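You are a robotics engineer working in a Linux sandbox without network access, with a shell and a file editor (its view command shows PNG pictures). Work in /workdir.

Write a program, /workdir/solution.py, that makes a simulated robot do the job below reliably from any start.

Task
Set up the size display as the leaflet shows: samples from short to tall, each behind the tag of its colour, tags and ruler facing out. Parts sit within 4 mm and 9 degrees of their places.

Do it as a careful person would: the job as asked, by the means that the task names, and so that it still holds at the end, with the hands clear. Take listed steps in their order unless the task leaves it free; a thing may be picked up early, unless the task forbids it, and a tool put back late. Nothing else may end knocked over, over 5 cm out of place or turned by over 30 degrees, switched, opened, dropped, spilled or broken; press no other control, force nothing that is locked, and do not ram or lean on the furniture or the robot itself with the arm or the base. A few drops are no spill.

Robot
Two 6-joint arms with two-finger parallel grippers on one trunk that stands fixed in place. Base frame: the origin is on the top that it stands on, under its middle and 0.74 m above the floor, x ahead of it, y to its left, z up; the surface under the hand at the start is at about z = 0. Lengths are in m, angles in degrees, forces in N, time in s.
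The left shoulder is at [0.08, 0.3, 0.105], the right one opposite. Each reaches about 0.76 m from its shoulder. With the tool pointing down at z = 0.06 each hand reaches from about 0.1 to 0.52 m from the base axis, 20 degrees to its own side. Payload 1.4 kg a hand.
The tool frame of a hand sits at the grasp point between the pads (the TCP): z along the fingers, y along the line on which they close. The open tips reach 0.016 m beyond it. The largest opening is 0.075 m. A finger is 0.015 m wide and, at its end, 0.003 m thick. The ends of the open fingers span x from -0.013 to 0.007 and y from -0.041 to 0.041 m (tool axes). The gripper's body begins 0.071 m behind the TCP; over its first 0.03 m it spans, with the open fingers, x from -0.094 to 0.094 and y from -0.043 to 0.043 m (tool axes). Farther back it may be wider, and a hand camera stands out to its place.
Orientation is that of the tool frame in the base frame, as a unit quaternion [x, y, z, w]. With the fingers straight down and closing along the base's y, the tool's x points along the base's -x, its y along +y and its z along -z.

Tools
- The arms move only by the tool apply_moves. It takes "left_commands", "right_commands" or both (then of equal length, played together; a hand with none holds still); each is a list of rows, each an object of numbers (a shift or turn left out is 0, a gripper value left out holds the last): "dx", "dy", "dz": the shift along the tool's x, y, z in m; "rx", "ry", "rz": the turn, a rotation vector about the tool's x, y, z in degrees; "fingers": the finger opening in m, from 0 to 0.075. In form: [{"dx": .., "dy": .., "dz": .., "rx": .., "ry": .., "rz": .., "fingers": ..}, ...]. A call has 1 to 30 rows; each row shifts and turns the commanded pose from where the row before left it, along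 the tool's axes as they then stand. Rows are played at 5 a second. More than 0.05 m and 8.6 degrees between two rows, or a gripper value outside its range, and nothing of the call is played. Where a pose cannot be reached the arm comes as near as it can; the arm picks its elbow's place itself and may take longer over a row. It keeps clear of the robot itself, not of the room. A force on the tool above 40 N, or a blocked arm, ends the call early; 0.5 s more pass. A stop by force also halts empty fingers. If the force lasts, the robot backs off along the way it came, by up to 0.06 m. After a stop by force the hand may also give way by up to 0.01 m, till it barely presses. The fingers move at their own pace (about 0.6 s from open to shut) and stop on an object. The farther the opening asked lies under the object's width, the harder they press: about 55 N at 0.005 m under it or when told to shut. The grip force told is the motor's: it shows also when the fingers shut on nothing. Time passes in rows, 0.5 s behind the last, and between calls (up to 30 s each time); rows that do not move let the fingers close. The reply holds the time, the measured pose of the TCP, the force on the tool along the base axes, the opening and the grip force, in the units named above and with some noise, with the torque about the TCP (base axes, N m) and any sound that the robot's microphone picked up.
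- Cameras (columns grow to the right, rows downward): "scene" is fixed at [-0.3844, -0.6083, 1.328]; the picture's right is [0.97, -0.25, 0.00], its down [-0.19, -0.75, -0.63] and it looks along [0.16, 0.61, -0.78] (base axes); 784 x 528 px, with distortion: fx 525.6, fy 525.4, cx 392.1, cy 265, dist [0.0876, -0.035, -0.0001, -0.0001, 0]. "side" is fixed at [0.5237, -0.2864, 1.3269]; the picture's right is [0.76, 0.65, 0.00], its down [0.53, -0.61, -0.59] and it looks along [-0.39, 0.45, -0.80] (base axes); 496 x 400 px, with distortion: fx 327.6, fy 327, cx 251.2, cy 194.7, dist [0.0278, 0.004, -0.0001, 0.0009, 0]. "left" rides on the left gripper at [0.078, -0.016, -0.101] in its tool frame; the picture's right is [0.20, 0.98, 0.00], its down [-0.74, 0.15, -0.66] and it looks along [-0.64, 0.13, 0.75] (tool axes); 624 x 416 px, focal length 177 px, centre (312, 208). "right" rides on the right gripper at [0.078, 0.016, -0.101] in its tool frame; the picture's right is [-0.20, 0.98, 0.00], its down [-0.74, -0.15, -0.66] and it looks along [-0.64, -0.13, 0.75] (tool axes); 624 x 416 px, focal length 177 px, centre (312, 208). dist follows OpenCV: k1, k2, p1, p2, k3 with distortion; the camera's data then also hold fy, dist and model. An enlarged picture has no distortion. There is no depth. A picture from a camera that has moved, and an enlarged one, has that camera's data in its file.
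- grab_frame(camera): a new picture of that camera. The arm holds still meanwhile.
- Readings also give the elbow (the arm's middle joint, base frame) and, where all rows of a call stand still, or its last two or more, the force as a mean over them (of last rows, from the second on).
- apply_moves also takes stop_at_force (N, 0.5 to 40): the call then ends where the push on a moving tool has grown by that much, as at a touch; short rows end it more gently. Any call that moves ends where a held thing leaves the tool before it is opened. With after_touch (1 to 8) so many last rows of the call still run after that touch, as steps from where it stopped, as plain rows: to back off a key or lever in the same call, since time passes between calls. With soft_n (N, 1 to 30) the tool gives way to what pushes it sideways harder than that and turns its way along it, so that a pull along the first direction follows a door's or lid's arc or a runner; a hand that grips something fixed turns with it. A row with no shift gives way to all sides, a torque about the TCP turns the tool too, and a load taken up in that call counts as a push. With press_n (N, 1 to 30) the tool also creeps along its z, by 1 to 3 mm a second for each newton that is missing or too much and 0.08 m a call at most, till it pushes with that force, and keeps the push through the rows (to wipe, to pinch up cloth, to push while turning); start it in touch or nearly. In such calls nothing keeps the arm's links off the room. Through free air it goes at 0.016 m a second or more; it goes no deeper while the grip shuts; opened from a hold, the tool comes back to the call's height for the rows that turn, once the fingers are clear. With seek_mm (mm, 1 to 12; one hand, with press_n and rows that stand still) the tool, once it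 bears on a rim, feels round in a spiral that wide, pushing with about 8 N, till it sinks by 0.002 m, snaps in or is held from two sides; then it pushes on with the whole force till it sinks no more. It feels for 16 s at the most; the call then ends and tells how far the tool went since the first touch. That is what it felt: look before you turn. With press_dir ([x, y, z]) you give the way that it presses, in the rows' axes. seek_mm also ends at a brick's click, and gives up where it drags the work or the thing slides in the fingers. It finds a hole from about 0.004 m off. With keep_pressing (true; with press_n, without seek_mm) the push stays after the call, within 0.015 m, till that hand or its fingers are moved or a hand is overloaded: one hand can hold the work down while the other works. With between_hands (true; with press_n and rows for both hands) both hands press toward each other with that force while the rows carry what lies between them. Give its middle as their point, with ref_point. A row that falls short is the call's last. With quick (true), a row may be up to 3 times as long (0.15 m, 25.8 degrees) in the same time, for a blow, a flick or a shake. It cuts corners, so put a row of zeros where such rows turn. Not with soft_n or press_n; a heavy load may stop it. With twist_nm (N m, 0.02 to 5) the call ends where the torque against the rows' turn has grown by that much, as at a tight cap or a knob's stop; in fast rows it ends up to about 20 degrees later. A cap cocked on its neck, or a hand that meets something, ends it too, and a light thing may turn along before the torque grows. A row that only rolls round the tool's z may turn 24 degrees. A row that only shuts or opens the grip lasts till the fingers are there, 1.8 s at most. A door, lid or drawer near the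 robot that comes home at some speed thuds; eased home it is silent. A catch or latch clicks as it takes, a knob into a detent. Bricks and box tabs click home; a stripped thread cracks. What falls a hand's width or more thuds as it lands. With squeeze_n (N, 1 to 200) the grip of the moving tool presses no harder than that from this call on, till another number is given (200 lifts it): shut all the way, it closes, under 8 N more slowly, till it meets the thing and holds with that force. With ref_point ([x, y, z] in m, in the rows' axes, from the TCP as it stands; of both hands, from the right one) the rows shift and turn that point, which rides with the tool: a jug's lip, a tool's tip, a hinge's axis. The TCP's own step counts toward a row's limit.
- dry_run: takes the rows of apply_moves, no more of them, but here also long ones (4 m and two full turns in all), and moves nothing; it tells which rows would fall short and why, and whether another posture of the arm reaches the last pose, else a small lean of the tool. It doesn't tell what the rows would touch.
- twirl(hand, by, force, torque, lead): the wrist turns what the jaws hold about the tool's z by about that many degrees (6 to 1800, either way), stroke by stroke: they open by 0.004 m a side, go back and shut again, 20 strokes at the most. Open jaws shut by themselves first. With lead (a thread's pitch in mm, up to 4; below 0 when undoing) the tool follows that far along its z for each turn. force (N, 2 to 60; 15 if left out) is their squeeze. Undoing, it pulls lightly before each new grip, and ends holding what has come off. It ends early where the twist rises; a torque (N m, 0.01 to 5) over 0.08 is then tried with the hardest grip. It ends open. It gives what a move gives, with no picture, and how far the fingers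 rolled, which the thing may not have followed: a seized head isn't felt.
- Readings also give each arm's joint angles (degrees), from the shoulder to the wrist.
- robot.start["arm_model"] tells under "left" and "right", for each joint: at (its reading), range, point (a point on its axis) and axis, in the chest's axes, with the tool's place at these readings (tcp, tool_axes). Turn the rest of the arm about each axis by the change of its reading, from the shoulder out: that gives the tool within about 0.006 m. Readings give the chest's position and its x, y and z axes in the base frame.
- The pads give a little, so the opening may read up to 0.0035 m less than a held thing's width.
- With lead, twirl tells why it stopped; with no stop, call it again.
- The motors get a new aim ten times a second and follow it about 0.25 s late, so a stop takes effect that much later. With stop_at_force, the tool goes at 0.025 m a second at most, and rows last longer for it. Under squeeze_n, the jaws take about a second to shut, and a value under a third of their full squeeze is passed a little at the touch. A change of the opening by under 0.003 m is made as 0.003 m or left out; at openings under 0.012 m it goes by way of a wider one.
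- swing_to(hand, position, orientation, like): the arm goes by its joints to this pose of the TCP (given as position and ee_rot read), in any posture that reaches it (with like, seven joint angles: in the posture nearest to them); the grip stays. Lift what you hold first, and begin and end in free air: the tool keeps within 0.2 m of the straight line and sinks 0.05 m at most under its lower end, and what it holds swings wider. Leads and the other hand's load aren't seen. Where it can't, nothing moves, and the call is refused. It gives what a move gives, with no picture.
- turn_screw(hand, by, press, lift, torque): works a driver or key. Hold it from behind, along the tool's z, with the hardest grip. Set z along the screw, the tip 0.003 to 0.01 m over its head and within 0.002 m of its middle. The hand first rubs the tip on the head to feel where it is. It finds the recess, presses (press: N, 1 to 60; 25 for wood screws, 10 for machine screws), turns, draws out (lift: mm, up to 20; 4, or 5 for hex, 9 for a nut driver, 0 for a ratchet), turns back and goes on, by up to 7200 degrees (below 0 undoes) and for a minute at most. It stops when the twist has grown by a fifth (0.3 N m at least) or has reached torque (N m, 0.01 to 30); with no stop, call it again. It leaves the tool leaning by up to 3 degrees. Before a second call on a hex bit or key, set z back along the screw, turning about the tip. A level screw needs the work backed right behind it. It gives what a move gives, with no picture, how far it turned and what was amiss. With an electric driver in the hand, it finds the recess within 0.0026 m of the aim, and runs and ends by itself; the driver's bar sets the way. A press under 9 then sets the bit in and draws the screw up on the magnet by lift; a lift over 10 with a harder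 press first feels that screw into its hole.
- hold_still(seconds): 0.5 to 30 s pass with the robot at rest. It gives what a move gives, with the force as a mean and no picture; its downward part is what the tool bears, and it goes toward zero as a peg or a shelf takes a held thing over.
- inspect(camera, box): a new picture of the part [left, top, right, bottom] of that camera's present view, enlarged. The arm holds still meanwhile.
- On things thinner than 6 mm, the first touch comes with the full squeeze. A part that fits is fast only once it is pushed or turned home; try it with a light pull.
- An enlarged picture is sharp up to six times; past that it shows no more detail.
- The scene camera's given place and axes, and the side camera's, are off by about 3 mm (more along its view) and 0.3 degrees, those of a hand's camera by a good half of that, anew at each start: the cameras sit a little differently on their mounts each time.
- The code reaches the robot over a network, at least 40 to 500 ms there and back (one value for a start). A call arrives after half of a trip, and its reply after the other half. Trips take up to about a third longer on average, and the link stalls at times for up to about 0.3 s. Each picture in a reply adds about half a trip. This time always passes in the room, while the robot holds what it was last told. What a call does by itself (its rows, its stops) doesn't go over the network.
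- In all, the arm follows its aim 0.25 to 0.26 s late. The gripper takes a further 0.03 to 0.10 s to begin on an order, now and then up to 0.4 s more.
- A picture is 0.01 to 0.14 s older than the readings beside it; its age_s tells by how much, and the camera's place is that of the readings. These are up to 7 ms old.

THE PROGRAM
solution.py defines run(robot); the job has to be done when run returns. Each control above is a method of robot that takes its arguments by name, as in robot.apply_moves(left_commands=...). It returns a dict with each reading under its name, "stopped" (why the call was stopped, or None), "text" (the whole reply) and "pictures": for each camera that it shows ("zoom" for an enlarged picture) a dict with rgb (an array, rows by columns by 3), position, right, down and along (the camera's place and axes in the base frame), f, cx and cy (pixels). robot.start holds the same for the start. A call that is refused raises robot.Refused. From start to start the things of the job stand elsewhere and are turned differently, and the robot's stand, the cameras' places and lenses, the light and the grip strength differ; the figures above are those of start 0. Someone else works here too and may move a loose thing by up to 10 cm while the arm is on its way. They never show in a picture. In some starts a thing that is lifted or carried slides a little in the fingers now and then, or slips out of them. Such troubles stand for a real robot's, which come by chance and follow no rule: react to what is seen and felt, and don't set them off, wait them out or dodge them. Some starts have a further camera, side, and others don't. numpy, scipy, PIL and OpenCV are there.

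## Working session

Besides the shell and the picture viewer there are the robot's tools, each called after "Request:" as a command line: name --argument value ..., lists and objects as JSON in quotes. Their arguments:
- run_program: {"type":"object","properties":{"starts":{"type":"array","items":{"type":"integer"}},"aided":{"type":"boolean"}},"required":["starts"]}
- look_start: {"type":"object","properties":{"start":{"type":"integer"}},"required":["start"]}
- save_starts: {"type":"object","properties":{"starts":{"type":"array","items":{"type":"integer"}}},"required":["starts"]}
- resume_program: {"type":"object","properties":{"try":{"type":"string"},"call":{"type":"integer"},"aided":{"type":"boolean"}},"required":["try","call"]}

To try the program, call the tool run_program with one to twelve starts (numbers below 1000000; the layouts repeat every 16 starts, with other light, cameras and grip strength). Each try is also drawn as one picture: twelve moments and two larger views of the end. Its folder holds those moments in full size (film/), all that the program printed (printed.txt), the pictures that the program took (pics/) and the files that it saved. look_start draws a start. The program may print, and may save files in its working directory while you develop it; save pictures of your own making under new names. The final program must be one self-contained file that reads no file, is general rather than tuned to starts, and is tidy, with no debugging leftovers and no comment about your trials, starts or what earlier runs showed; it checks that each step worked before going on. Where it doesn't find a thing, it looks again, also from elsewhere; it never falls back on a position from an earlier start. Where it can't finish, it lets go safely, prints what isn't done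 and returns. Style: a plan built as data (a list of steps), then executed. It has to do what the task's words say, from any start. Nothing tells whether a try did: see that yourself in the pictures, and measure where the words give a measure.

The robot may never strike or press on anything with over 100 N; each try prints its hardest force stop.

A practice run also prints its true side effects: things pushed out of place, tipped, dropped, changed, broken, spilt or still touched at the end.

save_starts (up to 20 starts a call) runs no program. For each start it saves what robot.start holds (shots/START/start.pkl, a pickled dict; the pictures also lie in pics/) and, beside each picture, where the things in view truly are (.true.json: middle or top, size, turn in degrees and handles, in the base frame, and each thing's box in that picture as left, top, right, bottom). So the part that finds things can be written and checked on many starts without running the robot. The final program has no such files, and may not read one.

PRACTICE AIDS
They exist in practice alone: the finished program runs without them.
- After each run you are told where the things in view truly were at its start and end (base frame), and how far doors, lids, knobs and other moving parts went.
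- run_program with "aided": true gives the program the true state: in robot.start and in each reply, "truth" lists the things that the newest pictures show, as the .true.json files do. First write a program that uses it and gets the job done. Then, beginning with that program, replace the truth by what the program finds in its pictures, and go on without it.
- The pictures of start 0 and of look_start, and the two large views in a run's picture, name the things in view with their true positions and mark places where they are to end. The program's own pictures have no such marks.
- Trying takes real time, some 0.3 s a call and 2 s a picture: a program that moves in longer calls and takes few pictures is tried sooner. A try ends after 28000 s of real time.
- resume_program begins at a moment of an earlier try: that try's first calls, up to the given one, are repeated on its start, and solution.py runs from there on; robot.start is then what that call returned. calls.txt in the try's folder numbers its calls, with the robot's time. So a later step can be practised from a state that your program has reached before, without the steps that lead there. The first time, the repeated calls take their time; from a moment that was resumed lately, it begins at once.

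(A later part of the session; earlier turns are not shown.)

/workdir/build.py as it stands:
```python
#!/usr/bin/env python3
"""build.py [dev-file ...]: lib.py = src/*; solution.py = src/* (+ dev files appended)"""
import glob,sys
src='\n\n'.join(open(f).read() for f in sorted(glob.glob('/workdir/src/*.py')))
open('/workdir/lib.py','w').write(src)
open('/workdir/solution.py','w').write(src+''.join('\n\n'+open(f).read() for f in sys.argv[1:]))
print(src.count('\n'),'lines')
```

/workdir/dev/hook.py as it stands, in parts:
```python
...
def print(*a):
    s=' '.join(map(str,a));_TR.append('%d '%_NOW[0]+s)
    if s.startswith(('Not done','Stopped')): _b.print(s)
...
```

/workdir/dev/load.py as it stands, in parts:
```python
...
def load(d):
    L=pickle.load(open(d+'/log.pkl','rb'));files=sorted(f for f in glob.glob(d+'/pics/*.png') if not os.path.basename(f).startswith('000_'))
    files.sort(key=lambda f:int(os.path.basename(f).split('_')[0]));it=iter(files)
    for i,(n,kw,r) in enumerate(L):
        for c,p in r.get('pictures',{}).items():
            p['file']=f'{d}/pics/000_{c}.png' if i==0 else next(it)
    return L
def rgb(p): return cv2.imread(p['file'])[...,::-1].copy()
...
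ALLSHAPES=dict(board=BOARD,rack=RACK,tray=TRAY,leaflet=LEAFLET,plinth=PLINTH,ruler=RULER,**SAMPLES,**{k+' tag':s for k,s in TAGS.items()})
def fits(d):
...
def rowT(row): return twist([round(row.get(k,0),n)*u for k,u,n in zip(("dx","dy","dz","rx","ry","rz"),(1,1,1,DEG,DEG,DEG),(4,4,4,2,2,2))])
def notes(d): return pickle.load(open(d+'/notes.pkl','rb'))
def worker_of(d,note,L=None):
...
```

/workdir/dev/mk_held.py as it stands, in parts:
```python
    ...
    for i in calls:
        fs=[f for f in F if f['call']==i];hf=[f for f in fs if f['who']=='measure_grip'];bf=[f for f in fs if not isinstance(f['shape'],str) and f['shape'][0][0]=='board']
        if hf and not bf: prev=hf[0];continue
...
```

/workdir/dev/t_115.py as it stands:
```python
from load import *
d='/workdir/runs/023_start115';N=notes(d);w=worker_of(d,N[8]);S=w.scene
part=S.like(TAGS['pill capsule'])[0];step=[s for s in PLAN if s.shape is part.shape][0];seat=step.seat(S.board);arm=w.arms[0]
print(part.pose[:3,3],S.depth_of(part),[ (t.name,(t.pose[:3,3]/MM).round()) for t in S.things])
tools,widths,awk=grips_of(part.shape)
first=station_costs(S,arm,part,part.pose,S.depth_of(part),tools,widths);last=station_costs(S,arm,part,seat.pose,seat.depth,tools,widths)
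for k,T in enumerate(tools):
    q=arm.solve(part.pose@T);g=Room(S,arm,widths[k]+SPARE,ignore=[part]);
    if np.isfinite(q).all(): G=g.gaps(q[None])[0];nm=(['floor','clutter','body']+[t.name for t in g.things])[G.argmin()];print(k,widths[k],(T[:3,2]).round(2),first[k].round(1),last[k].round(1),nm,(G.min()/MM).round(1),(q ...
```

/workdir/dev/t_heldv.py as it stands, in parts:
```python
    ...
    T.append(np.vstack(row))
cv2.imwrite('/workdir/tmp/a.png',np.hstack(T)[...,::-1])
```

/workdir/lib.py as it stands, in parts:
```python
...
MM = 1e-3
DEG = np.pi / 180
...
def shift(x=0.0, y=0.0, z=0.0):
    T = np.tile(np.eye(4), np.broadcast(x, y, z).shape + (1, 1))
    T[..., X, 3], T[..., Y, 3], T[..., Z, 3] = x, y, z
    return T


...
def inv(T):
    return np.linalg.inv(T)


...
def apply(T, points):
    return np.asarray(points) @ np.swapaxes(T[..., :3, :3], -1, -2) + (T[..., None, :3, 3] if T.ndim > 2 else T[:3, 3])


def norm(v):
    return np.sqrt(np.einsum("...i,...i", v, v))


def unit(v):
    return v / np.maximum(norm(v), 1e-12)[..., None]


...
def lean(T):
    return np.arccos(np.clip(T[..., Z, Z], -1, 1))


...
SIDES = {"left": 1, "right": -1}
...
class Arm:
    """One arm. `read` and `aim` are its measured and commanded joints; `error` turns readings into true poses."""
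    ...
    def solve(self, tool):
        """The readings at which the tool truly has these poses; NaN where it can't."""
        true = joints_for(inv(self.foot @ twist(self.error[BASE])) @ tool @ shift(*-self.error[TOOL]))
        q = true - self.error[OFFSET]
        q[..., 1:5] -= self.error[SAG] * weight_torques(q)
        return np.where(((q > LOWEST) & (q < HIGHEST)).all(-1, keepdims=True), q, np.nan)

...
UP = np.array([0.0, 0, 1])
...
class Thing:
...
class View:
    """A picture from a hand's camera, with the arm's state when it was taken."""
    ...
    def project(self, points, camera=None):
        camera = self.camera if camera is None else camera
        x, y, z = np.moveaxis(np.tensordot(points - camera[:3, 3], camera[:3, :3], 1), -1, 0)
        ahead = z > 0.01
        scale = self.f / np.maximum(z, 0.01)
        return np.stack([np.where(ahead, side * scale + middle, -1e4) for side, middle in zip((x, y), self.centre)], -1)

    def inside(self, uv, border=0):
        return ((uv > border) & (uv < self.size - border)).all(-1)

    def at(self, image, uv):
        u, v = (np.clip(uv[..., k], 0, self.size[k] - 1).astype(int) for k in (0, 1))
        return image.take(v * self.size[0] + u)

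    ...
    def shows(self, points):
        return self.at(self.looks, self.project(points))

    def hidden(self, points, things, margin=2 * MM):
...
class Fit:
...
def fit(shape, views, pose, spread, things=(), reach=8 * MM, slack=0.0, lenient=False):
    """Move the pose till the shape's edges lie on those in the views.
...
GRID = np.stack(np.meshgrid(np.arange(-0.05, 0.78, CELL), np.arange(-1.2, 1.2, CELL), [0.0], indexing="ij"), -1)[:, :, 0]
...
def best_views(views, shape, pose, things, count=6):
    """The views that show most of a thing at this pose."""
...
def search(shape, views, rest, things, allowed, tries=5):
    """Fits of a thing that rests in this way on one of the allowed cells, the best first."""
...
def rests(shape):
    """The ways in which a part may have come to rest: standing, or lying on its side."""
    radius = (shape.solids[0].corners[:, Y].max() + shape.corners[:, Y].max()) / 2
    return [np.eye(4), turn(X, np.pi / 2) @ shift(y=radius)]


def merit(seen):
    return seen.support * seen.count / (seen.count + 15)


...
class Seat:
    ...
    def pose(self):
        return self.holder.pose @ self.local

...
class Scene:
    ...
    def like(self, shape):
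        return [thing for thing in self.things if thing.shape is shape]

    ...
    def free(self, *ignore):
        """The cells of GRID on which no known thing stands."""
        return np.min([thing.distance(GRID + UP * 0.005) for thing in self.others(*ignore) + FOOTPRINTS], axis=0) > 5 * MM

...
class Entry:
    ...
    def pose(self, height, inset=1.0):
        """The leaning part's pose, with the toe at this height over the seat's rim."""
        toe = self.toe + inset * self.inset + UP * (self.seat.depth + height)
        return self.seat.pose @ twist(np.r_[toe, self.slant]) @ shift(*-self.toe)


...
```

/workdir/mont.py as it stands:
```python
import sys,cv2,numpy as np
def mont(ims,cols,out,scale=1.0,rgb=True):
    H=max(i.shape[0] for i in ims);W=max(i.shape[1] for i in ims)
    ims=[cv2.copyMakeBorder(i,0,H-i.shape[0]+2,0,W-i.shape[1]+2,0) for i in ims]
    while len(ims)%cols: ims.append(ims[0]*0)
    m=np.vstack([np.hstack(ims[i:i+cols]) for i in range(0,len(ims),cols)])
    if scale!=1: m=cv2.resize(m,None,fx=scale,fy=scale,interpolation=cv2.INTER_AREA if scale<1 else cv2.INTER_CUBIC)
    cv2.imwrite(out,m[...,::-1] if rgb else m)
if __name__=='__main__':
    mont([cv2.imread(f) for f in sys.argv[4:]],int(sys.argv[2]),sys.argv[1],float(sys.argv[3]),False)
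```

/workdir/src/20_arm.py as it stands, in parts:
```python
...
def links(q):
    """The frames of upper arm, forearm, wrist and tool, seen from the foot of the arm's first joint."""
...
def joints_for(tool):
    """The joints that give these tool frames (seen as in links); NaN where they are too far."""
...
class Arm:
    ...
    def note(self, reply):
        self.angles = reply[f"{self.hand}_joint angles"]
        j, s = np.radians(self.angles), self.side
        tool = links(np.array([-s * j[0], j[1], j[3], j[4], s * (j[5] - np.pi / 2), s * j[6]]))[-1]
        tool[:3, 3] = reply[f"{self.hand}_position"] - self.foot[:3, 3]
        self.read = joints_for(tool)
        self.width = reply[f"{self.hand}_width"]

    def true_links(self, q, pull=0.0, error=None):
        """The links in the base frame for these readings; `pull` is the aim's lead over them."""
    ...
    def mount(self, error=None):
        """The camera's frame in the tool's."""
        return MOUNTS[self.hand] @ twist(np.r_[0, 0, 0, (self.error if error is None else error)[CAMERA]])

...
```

```bash
cd /workdir; cp -r src tmp/src_ctx8; python3 build.py dev/hook.py; cd dev; export OMP_NUM_THREADS=1; python3 t_115.py
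```

```text
1948 lines
[0.152 0.307 0.012] 0.011811548487335557 [('board', array([340., 279.,   1.])), ('leaflet', array([438., 224.,  -0.])), ('leaflet', array([ 429., -485.,   -0.])), ('leaflet', array([257., 925.,   0.])), ('rack', array([158., 223.,   0.])), ('pill capsule tag', array([152., 307.,  12.])), ('tray', array([245., -17.,  -0.])), ('penlight', array([246.,  14.,   5.])), ('plinth', array([309., 197.,  22.])), ('plinth', array([316., 250.,  22.])), ('plinth', array([323., 302.,  21.])), ('plinth', array([330., 355.,  21.])), ('plinth', array([ 282., -687.,   19.])), ('key light', array([309., 197.,  32.])), ('pill capsule', array([316., 250.,  32.])), ('match case', array([323., 302.,  31.])), ('monocular', array([330., 355.,  31.])), ('ruler', array([302., 148.,  10.])), ('key light tag', array([368., 189.,  18.])), ('match case tag', array([382., 294.,  17.])), ('monocular tag', array([390., 347.,  17.])), ('penlight tag', array([397., 399.,  17.]))]
0 0.004 [-0.98  0.   -0.17] [inf] [inf] floor -43.3 [-58.  45. 134.  79.  29.  -7.]
1 0.004 [-0.95  0.   -0.31] [inf] [inf] rack -39.8 [-58.  37. 136.  77.  28. -11.]
2 0.004 [-0.9   0.   -0.44] [inf] [inf] rack -25.9 [-58.  28. 138.  75.  27. -15.]
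3 0.004 [-0.83  0.   -0.56] [inf] [inf] rack -14.9 [-56.  19. 140.  73.  25. -19.]
4 0.004 [-0.74  0.   -0.67] [inf] [inf] rack -11.0 [-55.  10. 142.  71.  24. -23.]
5 0.004 [-0.64  0.   -0.77] [inf] [inf] rack -4.1 [-52.   1. 144.  70.  22. -28.]
6 0.004 [-0.53  0.   -0.85] [inf] [3.7] body 0.6 [-49.  -9. 145.  70.  20. -33.]
7 0.004 [-0.41  0.   -0.91] [inf] [3.] body -4.9 [-45. -18. 146.  70.  17. -39.]
8 0.004 [-0.28  0.   -0.96] [inf] [2.1] body -7.2 [-39. -26. 147.  70.  13. -47.]
9 0.004 [-0.14  0.   -0.99] [inf] [1.3] body -7.0 [-31. -33. 148.  70.   8. -55.]
10 0.004 [ 0.  0. -1.] [inf] [0.9] body -8.7 [-20. -39. 148.  71.   1. -66.]
11 0.004 [ 0.14  0.   -0.99] [inf] [0.7] body -11.3 [ -7. -42. 148.  73.  -6. -79.]
12 0.004 [ 0.28  0.   -0.96] [inf] [0.5] body -12.7 [  7. -41. 147.  76. -14. -94.]
13 0.004 [ 0.41  0.   -0.91] [inf] [0.4] body -13.0 [  21.  -38.  147.   79.  -21. -109.]
23 0.036 [-0.   -0.9  -0.44] [inf] [inf] plinth -34.0 [  4.  39. 119.  87.   2.  -0.]
24 0.036 [-0.   -0.83 -0.56] [inf] [inf] match case -32.0 [  4.  31. 122.  84.   2.  -0.]
25 0.036 [-0.   -0.74 -0.67] [inf] [inf] match case -28.3 [  4.  24. 125.  80.   2.  -0.]
26 0.036 [-0.   -0.64 -0.77] [inf] [inf] match case -32.4 [  4.  16. 128.  77.   2.  -0.]
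27 0.036 [-0.   -0.53 -0.85] [inf] [inf] match case -8.3 [  4.   8. 131.  74.   2.  -0.]
28 0.036 [-0.   -0.41 -0.91] [inf] [inf] body -11.0 [  4.  -1. 134.  71.   2.  -0.]
29 0.036 [-0.   -0.28 -0.96] [inf] [inf] body -19.7 [  4. -10. 137.  69.   2.  -0.]
30 0.036 [-0.   -0.14 -0.99] [inf] [inf] body -27.2 [  4. -19. 141.  67.   2.  -0.]
31 0.036 [ 0.  0. -1.] [inf] [inf] body -27.1 [  4. -29. 144.  65.   2.  -0.]
32 0.036 [ 0.    0.14 -0.99] [inf] [inf] body -27.1 [  4. -39. 147.  64.   2.  -0.]
33 0.036 [ 0.    0.28 -0.96] [inf] [inf] body -27.0 [  4. -50. 150.  64.   2.  -0.]
34 0.036 [ 0.    0.41 -0.91] [inf] [inf] body -29.2 [  3. -61. 152.  65.   2.   0.]
35 0.036 [ 0.    0.53 -0.85] [inf] [inf] body -29.6 [  3. -72. 155.  66.   2.   0.]
36 0.036 [ 0.    0.64 -0.77] [inf] [inf] body -31.2 [  2. -85. 157.  68.   3.   1.]
42 0.004 [ 0.98 -0.   -0.17] [inf] [inf] floor -42.9 [ 66.  45. 134.  79. -25.   6.]
43 0.004 [ 0.95 -0.   -0.31] [inf] [inf] floor -32.2 [ 66.  37. 136.  77. -24.  10.]
44 0.004 [ 0.9  -0.   -0.44] [inf] [inf] floor -20.5 [ 65.  28. 138.  75. -23.  14.]
45 0.004 [ 0.83 -0.   -0.56] [inf] [inf] floor -8.0 [ 64.  19. 140.  73. -22.  18.]
46 0.004 [ 0.74 -0.   -0.67] [inf] [inf] rack 0.2 [ 63.  10. 142.  71. -20.  23.]
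47 0.004 [ 0.64 -0.   -0.77] [1.5] [inf] body 4.6 [ 60.   1. 144.  70. -18.  27.]
48 0.004 [ 0.53 -0.   -0.85] [inf] [1.4] body 0.8 [ 57.  -9. 145.  70. -16.  33.]
49 0.004 [ 0.41 -0.   -0.91] [inf] [1.1] body -4.5 [ 53. -18. 146.  70. -13.  39.]
50 0.004 [ 0.28 -0.   -0.96] [inf] [0.9] body -9.3 [ 47. -26. 147.  70.  -9.  46.]
51 0.004 [ 0.14 -0.   -0.99] [inf] [0.7] body -9.7 [ 39. -33. 148.  70.  -4.  55.]
52 0.004 [-0.  0. -1.] [inf] [0.6] body -10.6 [ 28. -39. 148.  71.   2.  66.]
53 0.004 [-0.14  0.   -0.99] [inf] [0.5] body -13.3 [ 15. -42. 148.  73.  10.  78.]
54 0.004 [-0.28  0.   -0.96] [inf] [0.7] body -12.1 [  1. -41. 147.  75.  18.  93.]
55 0.004 [-0.41  0.   -0.91] [inf] [0.7] body -10.3 [-13. -37. 146.  79.  25. 108.]
```

View /workdir/runs/023_start115/film.png

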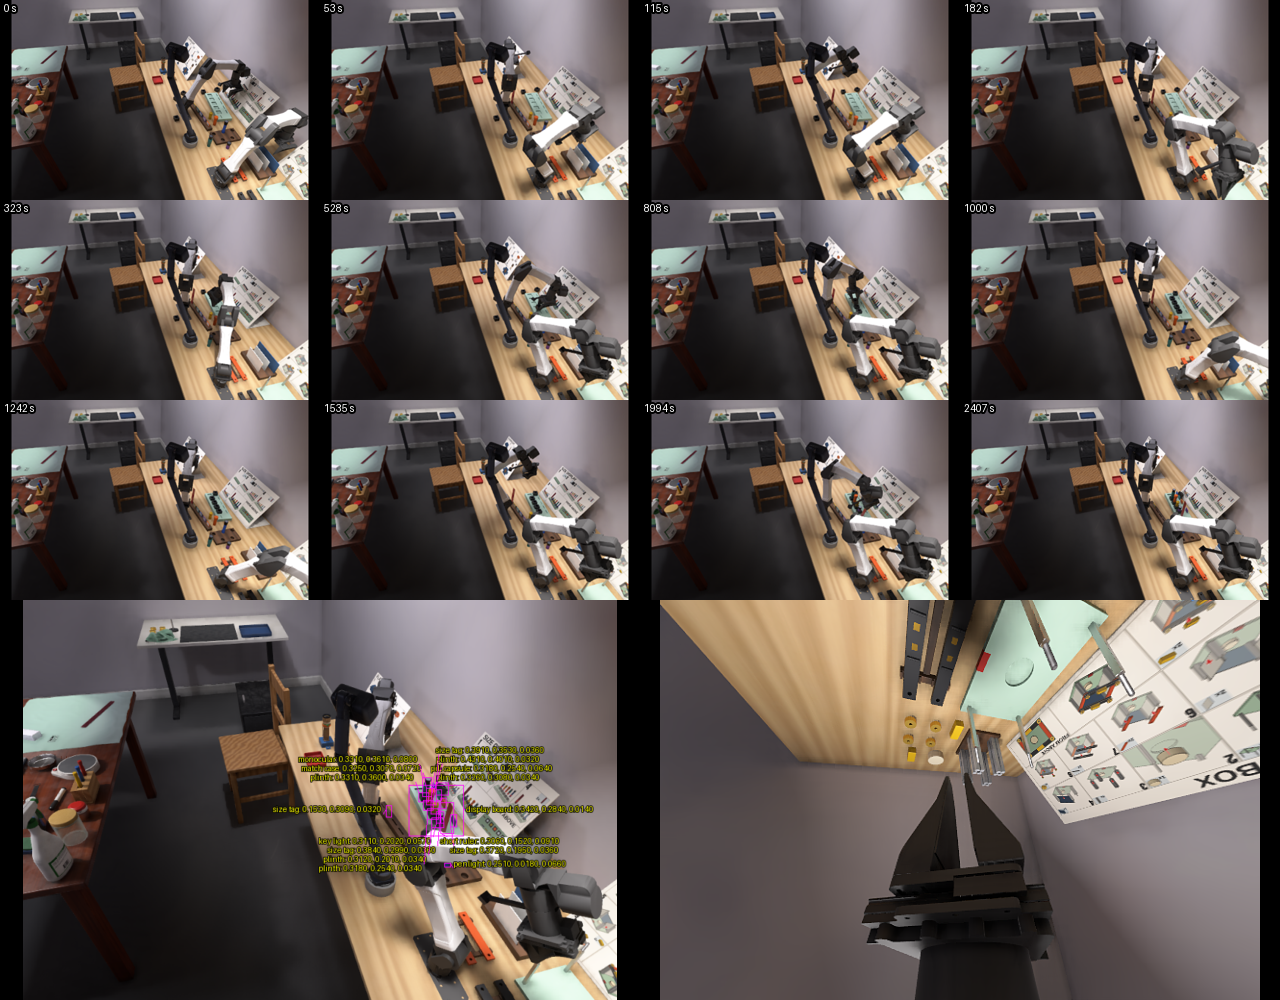

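```bash
cd /workdir/dev; export OMP_NUM_THREADS=1; cat > t_faces.py <<'E'
from load import *
T=[]
for d in ['023_start113','023_start119','023_start121']:
    F=fits('/workdir/runs/'+d);best={}
    for f in F:
        if isinstance(f['shape'],str) and f['who']=='measure_grip' or not isinstance(f['shape'],str) and (f['shape'][0][0].endswith('tag') or f['shape'][0][0]=='ruler'):
            nm=f['shape'] if isinstance(f['shape'],str) else f['shape'][0][0]
            if not(nm.endswith('tag') or nm=='ruler') or f['support']<.6: continue
            a=Arm.__new__(Arm);a.hand=f['hand'];a.side=SIDES[a.hand];a.foot=shift(.06,.3*a.side,.105);a.error=f['error']
            eye=apply(inv(f['pose']),(a.true_links(f['q'],f['pull'])[-1]@a.mount())[:3,3]);c=unit(eye-UP*.02)[1]
            k=(nm,c>0)
            if abs(c)>best.get(k,(0,))[0]: best[k]=(abs(c),f)
    for (nm,back),(c,f) in sorted(best.items(),key=lambda x:x[0]):
        v,sh,th=f['make']();s=ALLSHAPES[nm];hw=s.solids[0].half;y=hw[1]*(1 if back else -1);H=min(s.height,.06)
        P=apply(f['pose'],[(-.022,y,s.height+.004),(.022,y,s.height+.004),(.022,y,s.height-.044),(-.022,y,s.height-.044)])
        if back: P=P[[1,0,3,2]]
        M=cv2.getPerspectiveTransform((v.project(P)-.5).astype(np.float32),np.float32([(0,0),(110,0),(110,120),(0,120)]))
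        im=cv2.warpPerspective(v.rgb,M,(110,120),flags=cv2.INTER_CUBIC);cv2.putText(im,('B' if back else 'F')+' %.2f'%c,(2,10),0,.35,(255,255,255));T.append(im)
while len(T)%11: T.append(T[0]*0)
cv2.imwrite('/workdir/tmp/a.png',np.vstack([np.hstack(T[i:i+11]) for i in range(0,len(T),11)])[...,::-1])
E
python3 t_faces.py
```

```text
(no output)
```

View /workdir/tmp/a.png

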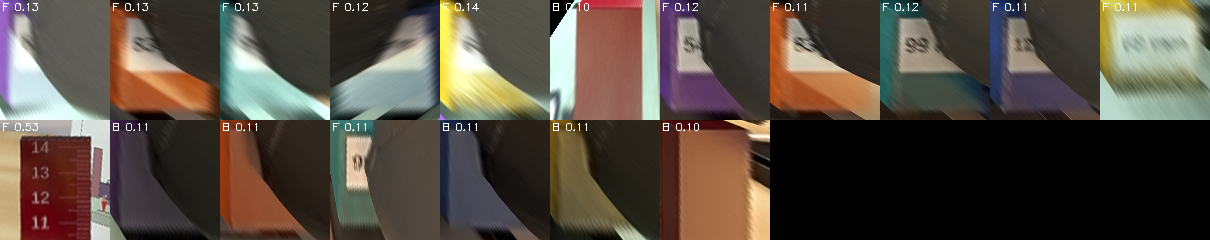

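```bash
cd /workdir/dev; export OMP_NUM_THREADS=1; cat > t_faces2.py <<'E'
from load import *
def all_views(d,note,lo=0,hi=10**9):
    L=load(d)
    class R: start=L[0][2]
    arms={h:Arm(R,h) for h in SIDES};V=[];cmd={h:links(a.read)[-1] for h,a in arms.items()}
    for a,s in zip(arms.values(),note['arms']): a.error=s['error'];a.gains=s['gains']
    for i,(n,kw,r) in enumerate(L):
        if i==0 or 'refused' in r: continue
        if i>hi: break
        if n=='swing_to':
            a=arms[kw['hand']];cmd[a.hand]=links(a.read)[-1];a.aim=a.read;a.note(r)
        elif n=='apply_moves':
            for h,a in arms.items():
                for row in kw.get(h+'_commands',[]): cmd[h]=cmd[h]@rowT(row)
                a.note(r)
                if r['stopped'] and h+'_commands' in kw: cmd[h]=links(a.read)[-1]
                a.aim=joints_for(cmd[h])
        elif n in('grab_frame','inspect') and i>=lo:
            p=list(r['pictures'].values())[0];v=View(arms[kw['camera']],dict(p,rgb=rgb(p)));v.call=i;v.file=p['file'];V.append(v)
    return V
if __name__=='__main__':
  rows=[]
  for d in ['023_start113','023_start119','023_start121']:
    d='/workdir/runs/'+d;N=notes(d);V=all_views(d,N[0],0,N[0]['call']);th=[Thing(n,ALLSHAPES[n],P) for n,P,b in N[0]['things']];T=[]
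    for t in th:
        if not(t.name.endswith('tag') or t.name=='ruler'): continue
        for back in (0,1) if t.name in('ruler','pill capsule tag') else (0,):
            y=t.shape.solids[0].half[1]*(1 if back else -1);H=t.shape.height;P=apply(t.pose,[(-.022,y,H+.004),(.022,y,H+.004),(.022,y,-.004),(-.022,y,-.004)])
            if back: P=P[[1,0,3,2]]
            def area(v):
                uv=v.project(P);a,b=uv[1]-uv[0],uv[3]-uv[0]
                return (a[0]*b[1]-a[1]*b[0])*v.inside(uv).all()*(~v.hidden(P[:2],[o for o in th if o is not t])).all()
            v=max(V,key=area);h=int((H+.008)*2500)
            im=cv2.warpPerspective(v.rgb,cv2.getPerspectiveTransform((v.project(P)-.5).astype(np.float32),np.float32([(0,0),(110,0),(110,h),(0,h)])),(110,h),flags=cv2.INTER_CUBIC)
            T.append(im if h<200 else np.rot90(im,-1));T[-1]=np.pad(T[-1],((0,120-len(T[-1])),(0,2),(0,0)))
    rows.append(np.hstack(T))
  cv2.imwrite('/workdir/tmp/a.png',np.vstack(rows)[...,::-1])
E
python3 t_faces2.py; sed -n '/^def all_views/,/return V$/p' t_faces2.py >> load.py
```

```text
(no output)
```

View /workdir/tmp/a.png

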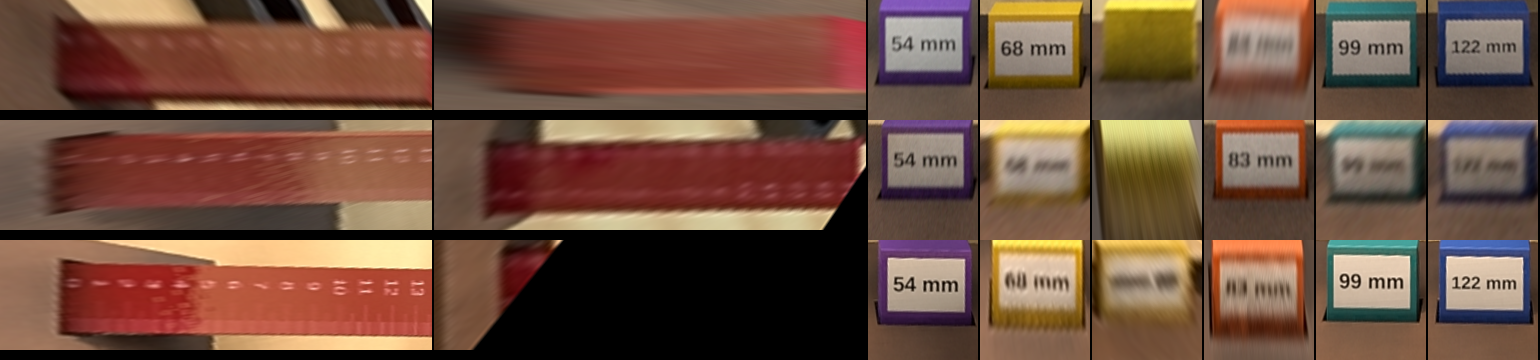

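```bash
cd /workdir/dev; export OMP_NUM_THREADS=1; grep -h "again" ../runs/023*/trace.txt ../runs/020*/trace.txt | cut -c1-150 | head -50; cat > t_marks.py <<'E'
from load import *
import json
def g(xs,ys,zs): return np.array(list(itertools.product(xs,ys,zs)))*MM
M={'plinth':(UP,g((-14,-11,11,14),(-14,-11,11,14),[28]),g((-6,-2,2,6),(-6,-2,2,6),[28])),
   'ruler':(-np.eye(3)[1],g((10.5,12),[-1.5],range(30,160,6)),g((2,5),[-1.5],range(30,160,6))),
   'tag':(-np.eye(3)[1],g(range(-12,13,6),[-2],(32,34)),g(range(-12,13,6),[-2],(5,9,13.5)))}
for d in ['023_start113','023_start119','023_start121','023_start122']:
    d='/workdir/runs/'+d;N=notes(d);V=all_views(d,N[0],0,N[0]['call']);th=[Thing(n,ALLSHAPES[n],P) for n,P,b in N[0]['things']]
    for t in th:
        k='tag' if t.name.endswith('tag') else t.name
        if k not in M or t.name in('key light tag','monocular tag','match case tag'): continue
        n,l,dk=M[k];out=[]
        for v in V:
            eye=apply(inv(t.pose),v.camera[:3,3])-l.mean(0)
            if unit(eye)@n<.35 or v.f/norm(eye)<1100: continue
            val=[]
            for P in (l,dk):
                P=apply(t.pose,P);ok=(v.shows(P)>0)&~v.hidden(P,[o for o in th if o is not t],.3*MM)
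                val.append(v.at(v.rgb.min(-1),v.project(P[ok])).mean()+8 if ok.sum()>3 else np.nan)
            out.append(np.log(val[0]/val[1]))
        out=np.array(out);out=out[np.isfinite(out)];print(t.name,len(out),np.percentile(out,[10,50,90]).round(2) if len(out) else '',round(norm((t.pose-th[0].pose)[:2,3]),2))
E
python3 t_marks.py
python3 - <<'E'
import glob,json,numpy as np
mx=[]
for d in sorted(glob.glob('/workdir/shots/*')):
    T=[]
    for f in glob.glob(d+'/**/*.true.json',recursive=True):
        j=json.load(open(f));T+=j if isinstance(j,list) else j.get('things',[])
    key=lambda t:t.get('centre') or t.get('middle')
    b=[t for t in T if t['name']=='display board']
    if b: mx.append(round(max([np.hypot(*np.subtract(key(t),key(b[0]))[:2]) for t in T if t['name'] in('plinth','key light','pill capsule','match case','monocular','penlight')]+[0]),2))
print(mx)
E
```

```text
276   again plinth [0.22, 0.42, 0.64] [ 0.1  0.1  0.3 -0.   0.  -1.9]
311   again plinth [0.64, 0.14, 0.09, 0.28, 0.14, 0.1, 0.04] [-45.4  19.6   0.4  -0.   -0.   59.7]
275   again plinth [0.64, 0.5, 0.55] [  0.9   1.6   0.4   0.   -0.  -91. ]
819   again display board [0.14, 0.67, 0.68] [-2.1 -1.   0.8  0.1 -0.1 -0.1]
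838   again display board [0.11, 0.71, 0.72] [-1.8 -1.   1.5  0.1  0.   0. ]
353   again plinth [0.2, 0.08, 0.06, 0.3, 0.09, 0.05, 0.0] [ 95.  -42.9  17.8  78.   54.2  52.7]
357   again plinth [0.21, 0.17, 0.05, 0.42, 0.12, 0.06, 0.0] [76.9 36.5 18.2 69.1 69.1 69.4]
361   again plinth [0.22, 0.13, 0.06, 0.11, 0.05, 0.0] [110.8 -52.2   0.1  -0.   -0.   71.9]
538   again plinth [0.21, 0.19] [14.8 -2.4 -0.   0.  -0.  55.3]
542   again plinth [0.2] [  2.4  -1.9   0.   -0.   -0.  -10.2]
546   again plinth [0.17] [  2.4  -1.8   0.   -0.   -0.  -10.8]
562   again plinth [0.19] [ -2.9  -1.1   0.   -0.    0.  -15.2]
566   again plinth [0.19] [ -3.4  -1.    0.    0.    0.  -15.2]
570   again plinth [0.16] [ -1.4   0.5   0.    0.   -0.  -10.7]
584   again plinth [0.21] [-2.2 -2.4 -0.  -0.  -0.   0. ]
588   again plinth [0.2, 0.21] [-2.9 -2.7 -0.   0.  -0.   3.2]
594   again plinth [0.22, 0.19] [ 4.5 19.8  0.  -0.  -0.  17.6]
607   again plinth [0.27, 0.42, 0.16] [ -8.3 -17.7  18.3  64.9  75.4  76. ]
611   again plinth [0.22, 0.34, 0.18] [ -7.3 -14.7  15.5  67.8  75.5  72.6]
615   again plinth [0.23, 0.34, 0.17] [ 19.3 -14.9  15.4  73.3 -62.2 -64.6]
631   again plinth [0.22, 0.24, 0.14] [ -2.4  -3.8  18.   37.9 105.4 105. ]
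635   again plinth [0.17, 0.22, 0.15] [ -1.9  -3.9  18.3  36.6 106.  105.9]
641   again plinth [0.19, 0.21, 0.16] [ 1.4 24.4 18.3 86.4 30.3 29.5]
659   again plinth [0.11, 0.26, 0.2] [-17.7 -11.4  16.8  68.6  72.6  70.7]
665   again plinth [0.13, 0.35, 0.22] [  9.6  -8.1  16.9  70.7 -65.5 -66.7]
671   again plinth [0.17, 0.34, 0.22] [  9.7  -8.3  17.1  70.4 -65.6 -66.6]
701   again plinth [0.1, 0.17, 0.13] [-10.    0.7  18.2  28.3 113.4 111.6]
707   again plinth [0.17, 0.18, 0.12] [-7.1 21.6 18.4 78.5 48.5 50.1]
713   again plinth [0.12, 0.18, 0.12] [-12.    2.6  18.5  36.5 107.6 105. ]
780   again penlight [0.74, 0.09, 0.11, 0.1, 0.12] [-10.  -17.6  -0.   -0.    0.   -0. ]
695   again tag rack [0.32, 0.41, 0.39] [-1.4 -3.   0.4  0.6 -0.1 -0.3]
701   again tag rack [0.34, 0.44, 0.42] [-1.4 -2.6  0.2  0.6 -0.1 -0.3]
709   again tag rack [0.32, 0.43, 0.44] [-1.  -2.9 -0.   0.   0.1 -0.3]
729   again tag rack [0.39, 0.48, 0.45] [-1.5 -2.7  0.2  0.6 -0.1 -0. ]
734   again tag rack [0.38, 0.52, 0.48] [-1.1 -2.2  0.3  0.6 -0.1  0. ]
274   again plinth [0.34, 0.12, 0.06, 0.35, 0.17, 0.13, 0.01] [ 8.6 96.9 18.  68.7 72.7 72.8]
278   again plinth [0.3, 0.12, 0.1, 0.32, 0.15, 0.14, 0.01] [ 9.2 96.8 15.2 70.3 72.5 72. ]
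282   again plinth [0.27, 0.12, 0.1, 0.32, 0.15, 0.15, 0.01] [ 9.4 96.5 15.  70.2 72.4 72.5]
413   again plinth [0.3, 0.45, 0.18] [ 19.7   8.4  17.6  54.8 -90.2 -88.3]
419   again plinth [0.25, 0.44, 0.23] [ 18.6   6.2  18.1  54.5 -90.1 -88.7]
423   again plinth [0.37, 0.25] [ 19.6   7.9  17.2  54.3 -90.1 -89.2]
438   again plinth [0.35, 0.24] [  -4.3  -19.3   17.9   38.  -103.9 -103.3]
445   again plinth [0.36, 0.21] [  -4.8  -19.5   17.1   37.2 -104.5 -104.3]
449   again plinth [0.37, 0.21] [-21.2   4.4  17.3  87.6  27.   27. ]
465   again plinth [0.31, 0.51, 0.2] [ 11.1 -22.5  18.   60.  -84.6 -82.2]
243   again plinth [0.54, 0.11, 0.05, 0.45, 0.19, 0.1, 0.03] [-41.   63.    0.1   0.    0.    3.8]
507   again pill capsule [0.01, 0.0, 0.59, 0.25, 0.13, 0.2] [ -6.8 -32.5 -18.4  85.1  35.2  34.6]
223   again plinth [0.6, 0.3, 0.59] [-0.7  0.3  0.1 -0.   0.   2.6]
231   again plinth [0.72, 0.44, 0.72] [1.  0.7 0.7 0.  0.  1. ]
247   again plinth [0.14, 0.05, 0.0, 0.27, 0.07, 0.03, 0.0] [22.2 29.3 16.4 64.6 76.1 76.5]
ruler 3 [0.2  0.31 0.4 ] 0.15
pill capsule tag 3 [1.78 2.7  2.72] 0.12
penlight tag 3 [1.67 1.71 1.73] 0.12
plinth 1 [1.15 1.15 1.15] 0.23
plinth 0  0.35
plinth 0  0.29
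plinth 0  0.31
plinth 3 [0.96 1.1  1.23] 0.34
ruler 0  0.26
pill capsule tag 0  0.22
penlight tag 1 [1.62 1.62 1.62] 0.15
plinth 0  0.26
plinth 0  0.25
plinth 0  0.28
plinth 0  0.32
plinth 0  0.33
ruler 0  0.24
pill capsule tag 0  0.2
penlight tag 2 [1.12 1.37 1.63] 0.13
plinth 0  0.24
plinth 0  0.23
plinth 0  0.2
plinth 0  0.33
plinth 0  0.35
ruler 1 [0.29 0.29 0.29] 0.18
pill capsule tag 0  0.15
penlight tag 0  0.15
plinth 0  0.26
plinth 0  0.24
plinth 0  0.32
plinth 0  0.27
plinth 0  0.35
[np.float64(0.41), np.float64(0.34), np.float64(0.36), np.float64(0.39), np.float64(0.37), np.float64(0.38), np.float64(0.36), np.float64(0.38), np.float64(0.36), np.float64(0.41), np.float64(0.43), np.float64(0.37), np.float64(0.43), np.float64(0.38), np.float64(0.46), np.float64(0.37)]
```

```bash
cd /workdir/dev; export OMP_NUM_THREADS=1; cat > t_re2.py <<'E'
from load import *
import lib,time
def borne(shape,views,pose,things,len_=False):
    fits=[fit(shape,[v],pose,[1.5*MM]*3+[.7*DEG]*3,things,3*MM,lenient=len_) for v in best_views(views,shape,pose,things)]
    return Fit(pose,sum(f.sought for f in fits),sum(f.count for f in fits),None),[round(f.support,2) for f in fits]
C=[('023_start112',299,311,'plinth',None),('023_start122',231,243,'plinth',None),('023_start115',341,361,'plinth',None),('023_start115',595,615,'plinth',(.27,-.69)),('023_start121',260,282,'plinth',None),('023_start121',450,465,'plinth',(.28,-.69)),('023_start117',762,780,'penlight',None)]
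for d,a,b,name,at in C:
    d='/workdir/runs/'+d;N=[n for n in notes(d) if n['call']<=a][-1];V=all_views(d,N,a,b);w=worker_of(d,N);S=w.scene;shape=ALLSHAPES[name]
    if not V: print(d,'no views');continue
    # centre of the views
    A=sum(np.eye(3)-np.outer(r,r) for v in V for r in [unit(v.camera[:3,:3]@np.r_[(v.size/2-v.centre)/v.f,1])]);B=sum((np.eye(3)-np.outer(r,r))@v.camera[:3,3] for v in V for r in [unit(v.camera[:3,:3]@np.r_[(v.size/2-v.centre)/v.f,1])])
    c=np.linalg.solve(A,B)*[1,1,0] if at is None else np.r_[at,0]
    if not N['load'] and at is None: S.things.remove(min(S.like(shape),key=lambda t:norm(t.pose[:3,3]-c)))
    near=norm(GRID-c)<.16
    F=sorted([s for rest in rests(shape) for s in search(shape,V,rest,S.things,near&S.free(),3)],key=merit,reverse=True)
    print(d[-12:],a,len(V),[int(v.f) for v in V],c.round(2))
    for f in F[:3]:
        g,s=borne(shape,V,f.pose,S.things);h,_=borne(shape,V,f.pose,S.things,True);print('   ',(f.pose[:3,3]/MM).round(),round(lean(f.pose)/DEG),round(merit(f),2),round(merit(g),2),round(merit(h),2),s)
    if at is None:
        L=load(d);T=[t for k in range(a,b+1) for t in L[k][2].get('truth',[]) or [] if t['name']==name and norm(np.subtract(t['centre'],c))<.2];print('    truth',{(tuple(t['centre']),t.get('yaw'),t.get('tilt')) for t in T})
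E
python3 t_re2.py
```

```text
023_start112 299 3 [328, 312, 306] [0.25 0.48 0.  ]
    [173. 530.   0.] 0 0.64 0.67 0.95 [0.61, 0.81, 0.73]
    [169. 515.  16.] 92 0.3 0.35 0.49 [0.41, 0.39, 0.44]
    [345. 442.  18.] 90 0.16 0.13 0.21 [0.05, 0.36]
    truth {((0.222, 0.436, 0.014), -36.0, 0), ((0.123, 0.42, 0.014), 108.0, 0), ((0.382, 0.455, 0.014), 6.0, 0), ((0.175, 0.531, 0.014), -31.0, 0)}
023_start122 231 3 [391, 341, 274] [ 0.09  0.56 -0.  ]
    [ 43. 556.   0.] 0 0.54 0.78 0.91 [0.8, 0.87, 0.82]
    [ 57. 545.  20.] 90 0.44 0.46 0.5 [0.48, 0.8, 0.34]
    [-49. 615.  18.] 90 0.15 0.15 0.15 [0.33, 0.12]
    truth {((0.035, 0.555, 0.014), 52.0, 0), ((0.171, 0.434, 0.014), 102.0, 0)}
023_start115 341 5 [428, 409, 347, 428, 317] [ 0.33  0.3  -0.  ]
    [409. 194.  19.] 90 0.22 0.18 0.22 [0.11, 0.39, 0.28, 0.29]
    [422. 186.  -0.] 0 0.17 0.17 0.18 [0.11, 0.24, 0.28, 0.25]
    [435. 257.   0.] 0 0.15 0.14 0.15 [0.17, 0.17, 0.2, 0.22]
    truth {((0.318, 0.255, 0.034), -7.0, 0), ((0.312, 0.202, 0.034), 83.0, 0), ((0.333, 0.319, 0.042), -1.0, 0)}
023_start115 595 5 [593, 497, 767, 800, 736] [ 0.27 -0.69  0.  ]
023_start121 260 5 [323, 323, 328, 383, 279] [0.35 0.62 0.  ]
    [382. 745.  15.] 92 0.32 0.33 0.55 [0.64, 0.29, 0.35, 0.23, 0.35]
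    [398. 749.   0.] 0 0.27 0.4 0.59 [0.92, 0.18, 0.56, 0.2, 0.28]
    [475. 558.  18.] 90 0.15 0.13 0.19 [0.18, 0.09, 0.18, 0.31]
    truth {((0.483, 0.555, 0.014), 19.0, 0), ((0.41, 0.561, 0.014), -94.0, 0), ((0.37, 0.749, 0.014), -169.0, 0)}
023_start121 450 3 [526, 920, 708] [ 0.28 -0.69  0.  ]
023_start117 762 3 [375, 383, 323] [0.13 0.04 0.  ]
    [132.   2.  -0.] 0 0.73 0.74 0.92 [0.8, 0.79, 0.78]
    [105. -31.  12.] 89 0.11 0.09 0.09 [0.0, 0.38, 0.0]
    [114.  43.  11.] 90 0.1 0.07 0.1 [0.04, 0.05, 0.24]
    truth {((0.131, 0.003, 0.061), -24.0, 1), ((0.131, 0.004, 0.061), -24.0, 2), ((0.133, 0.003, 0.061), -24.0, 0)}
```

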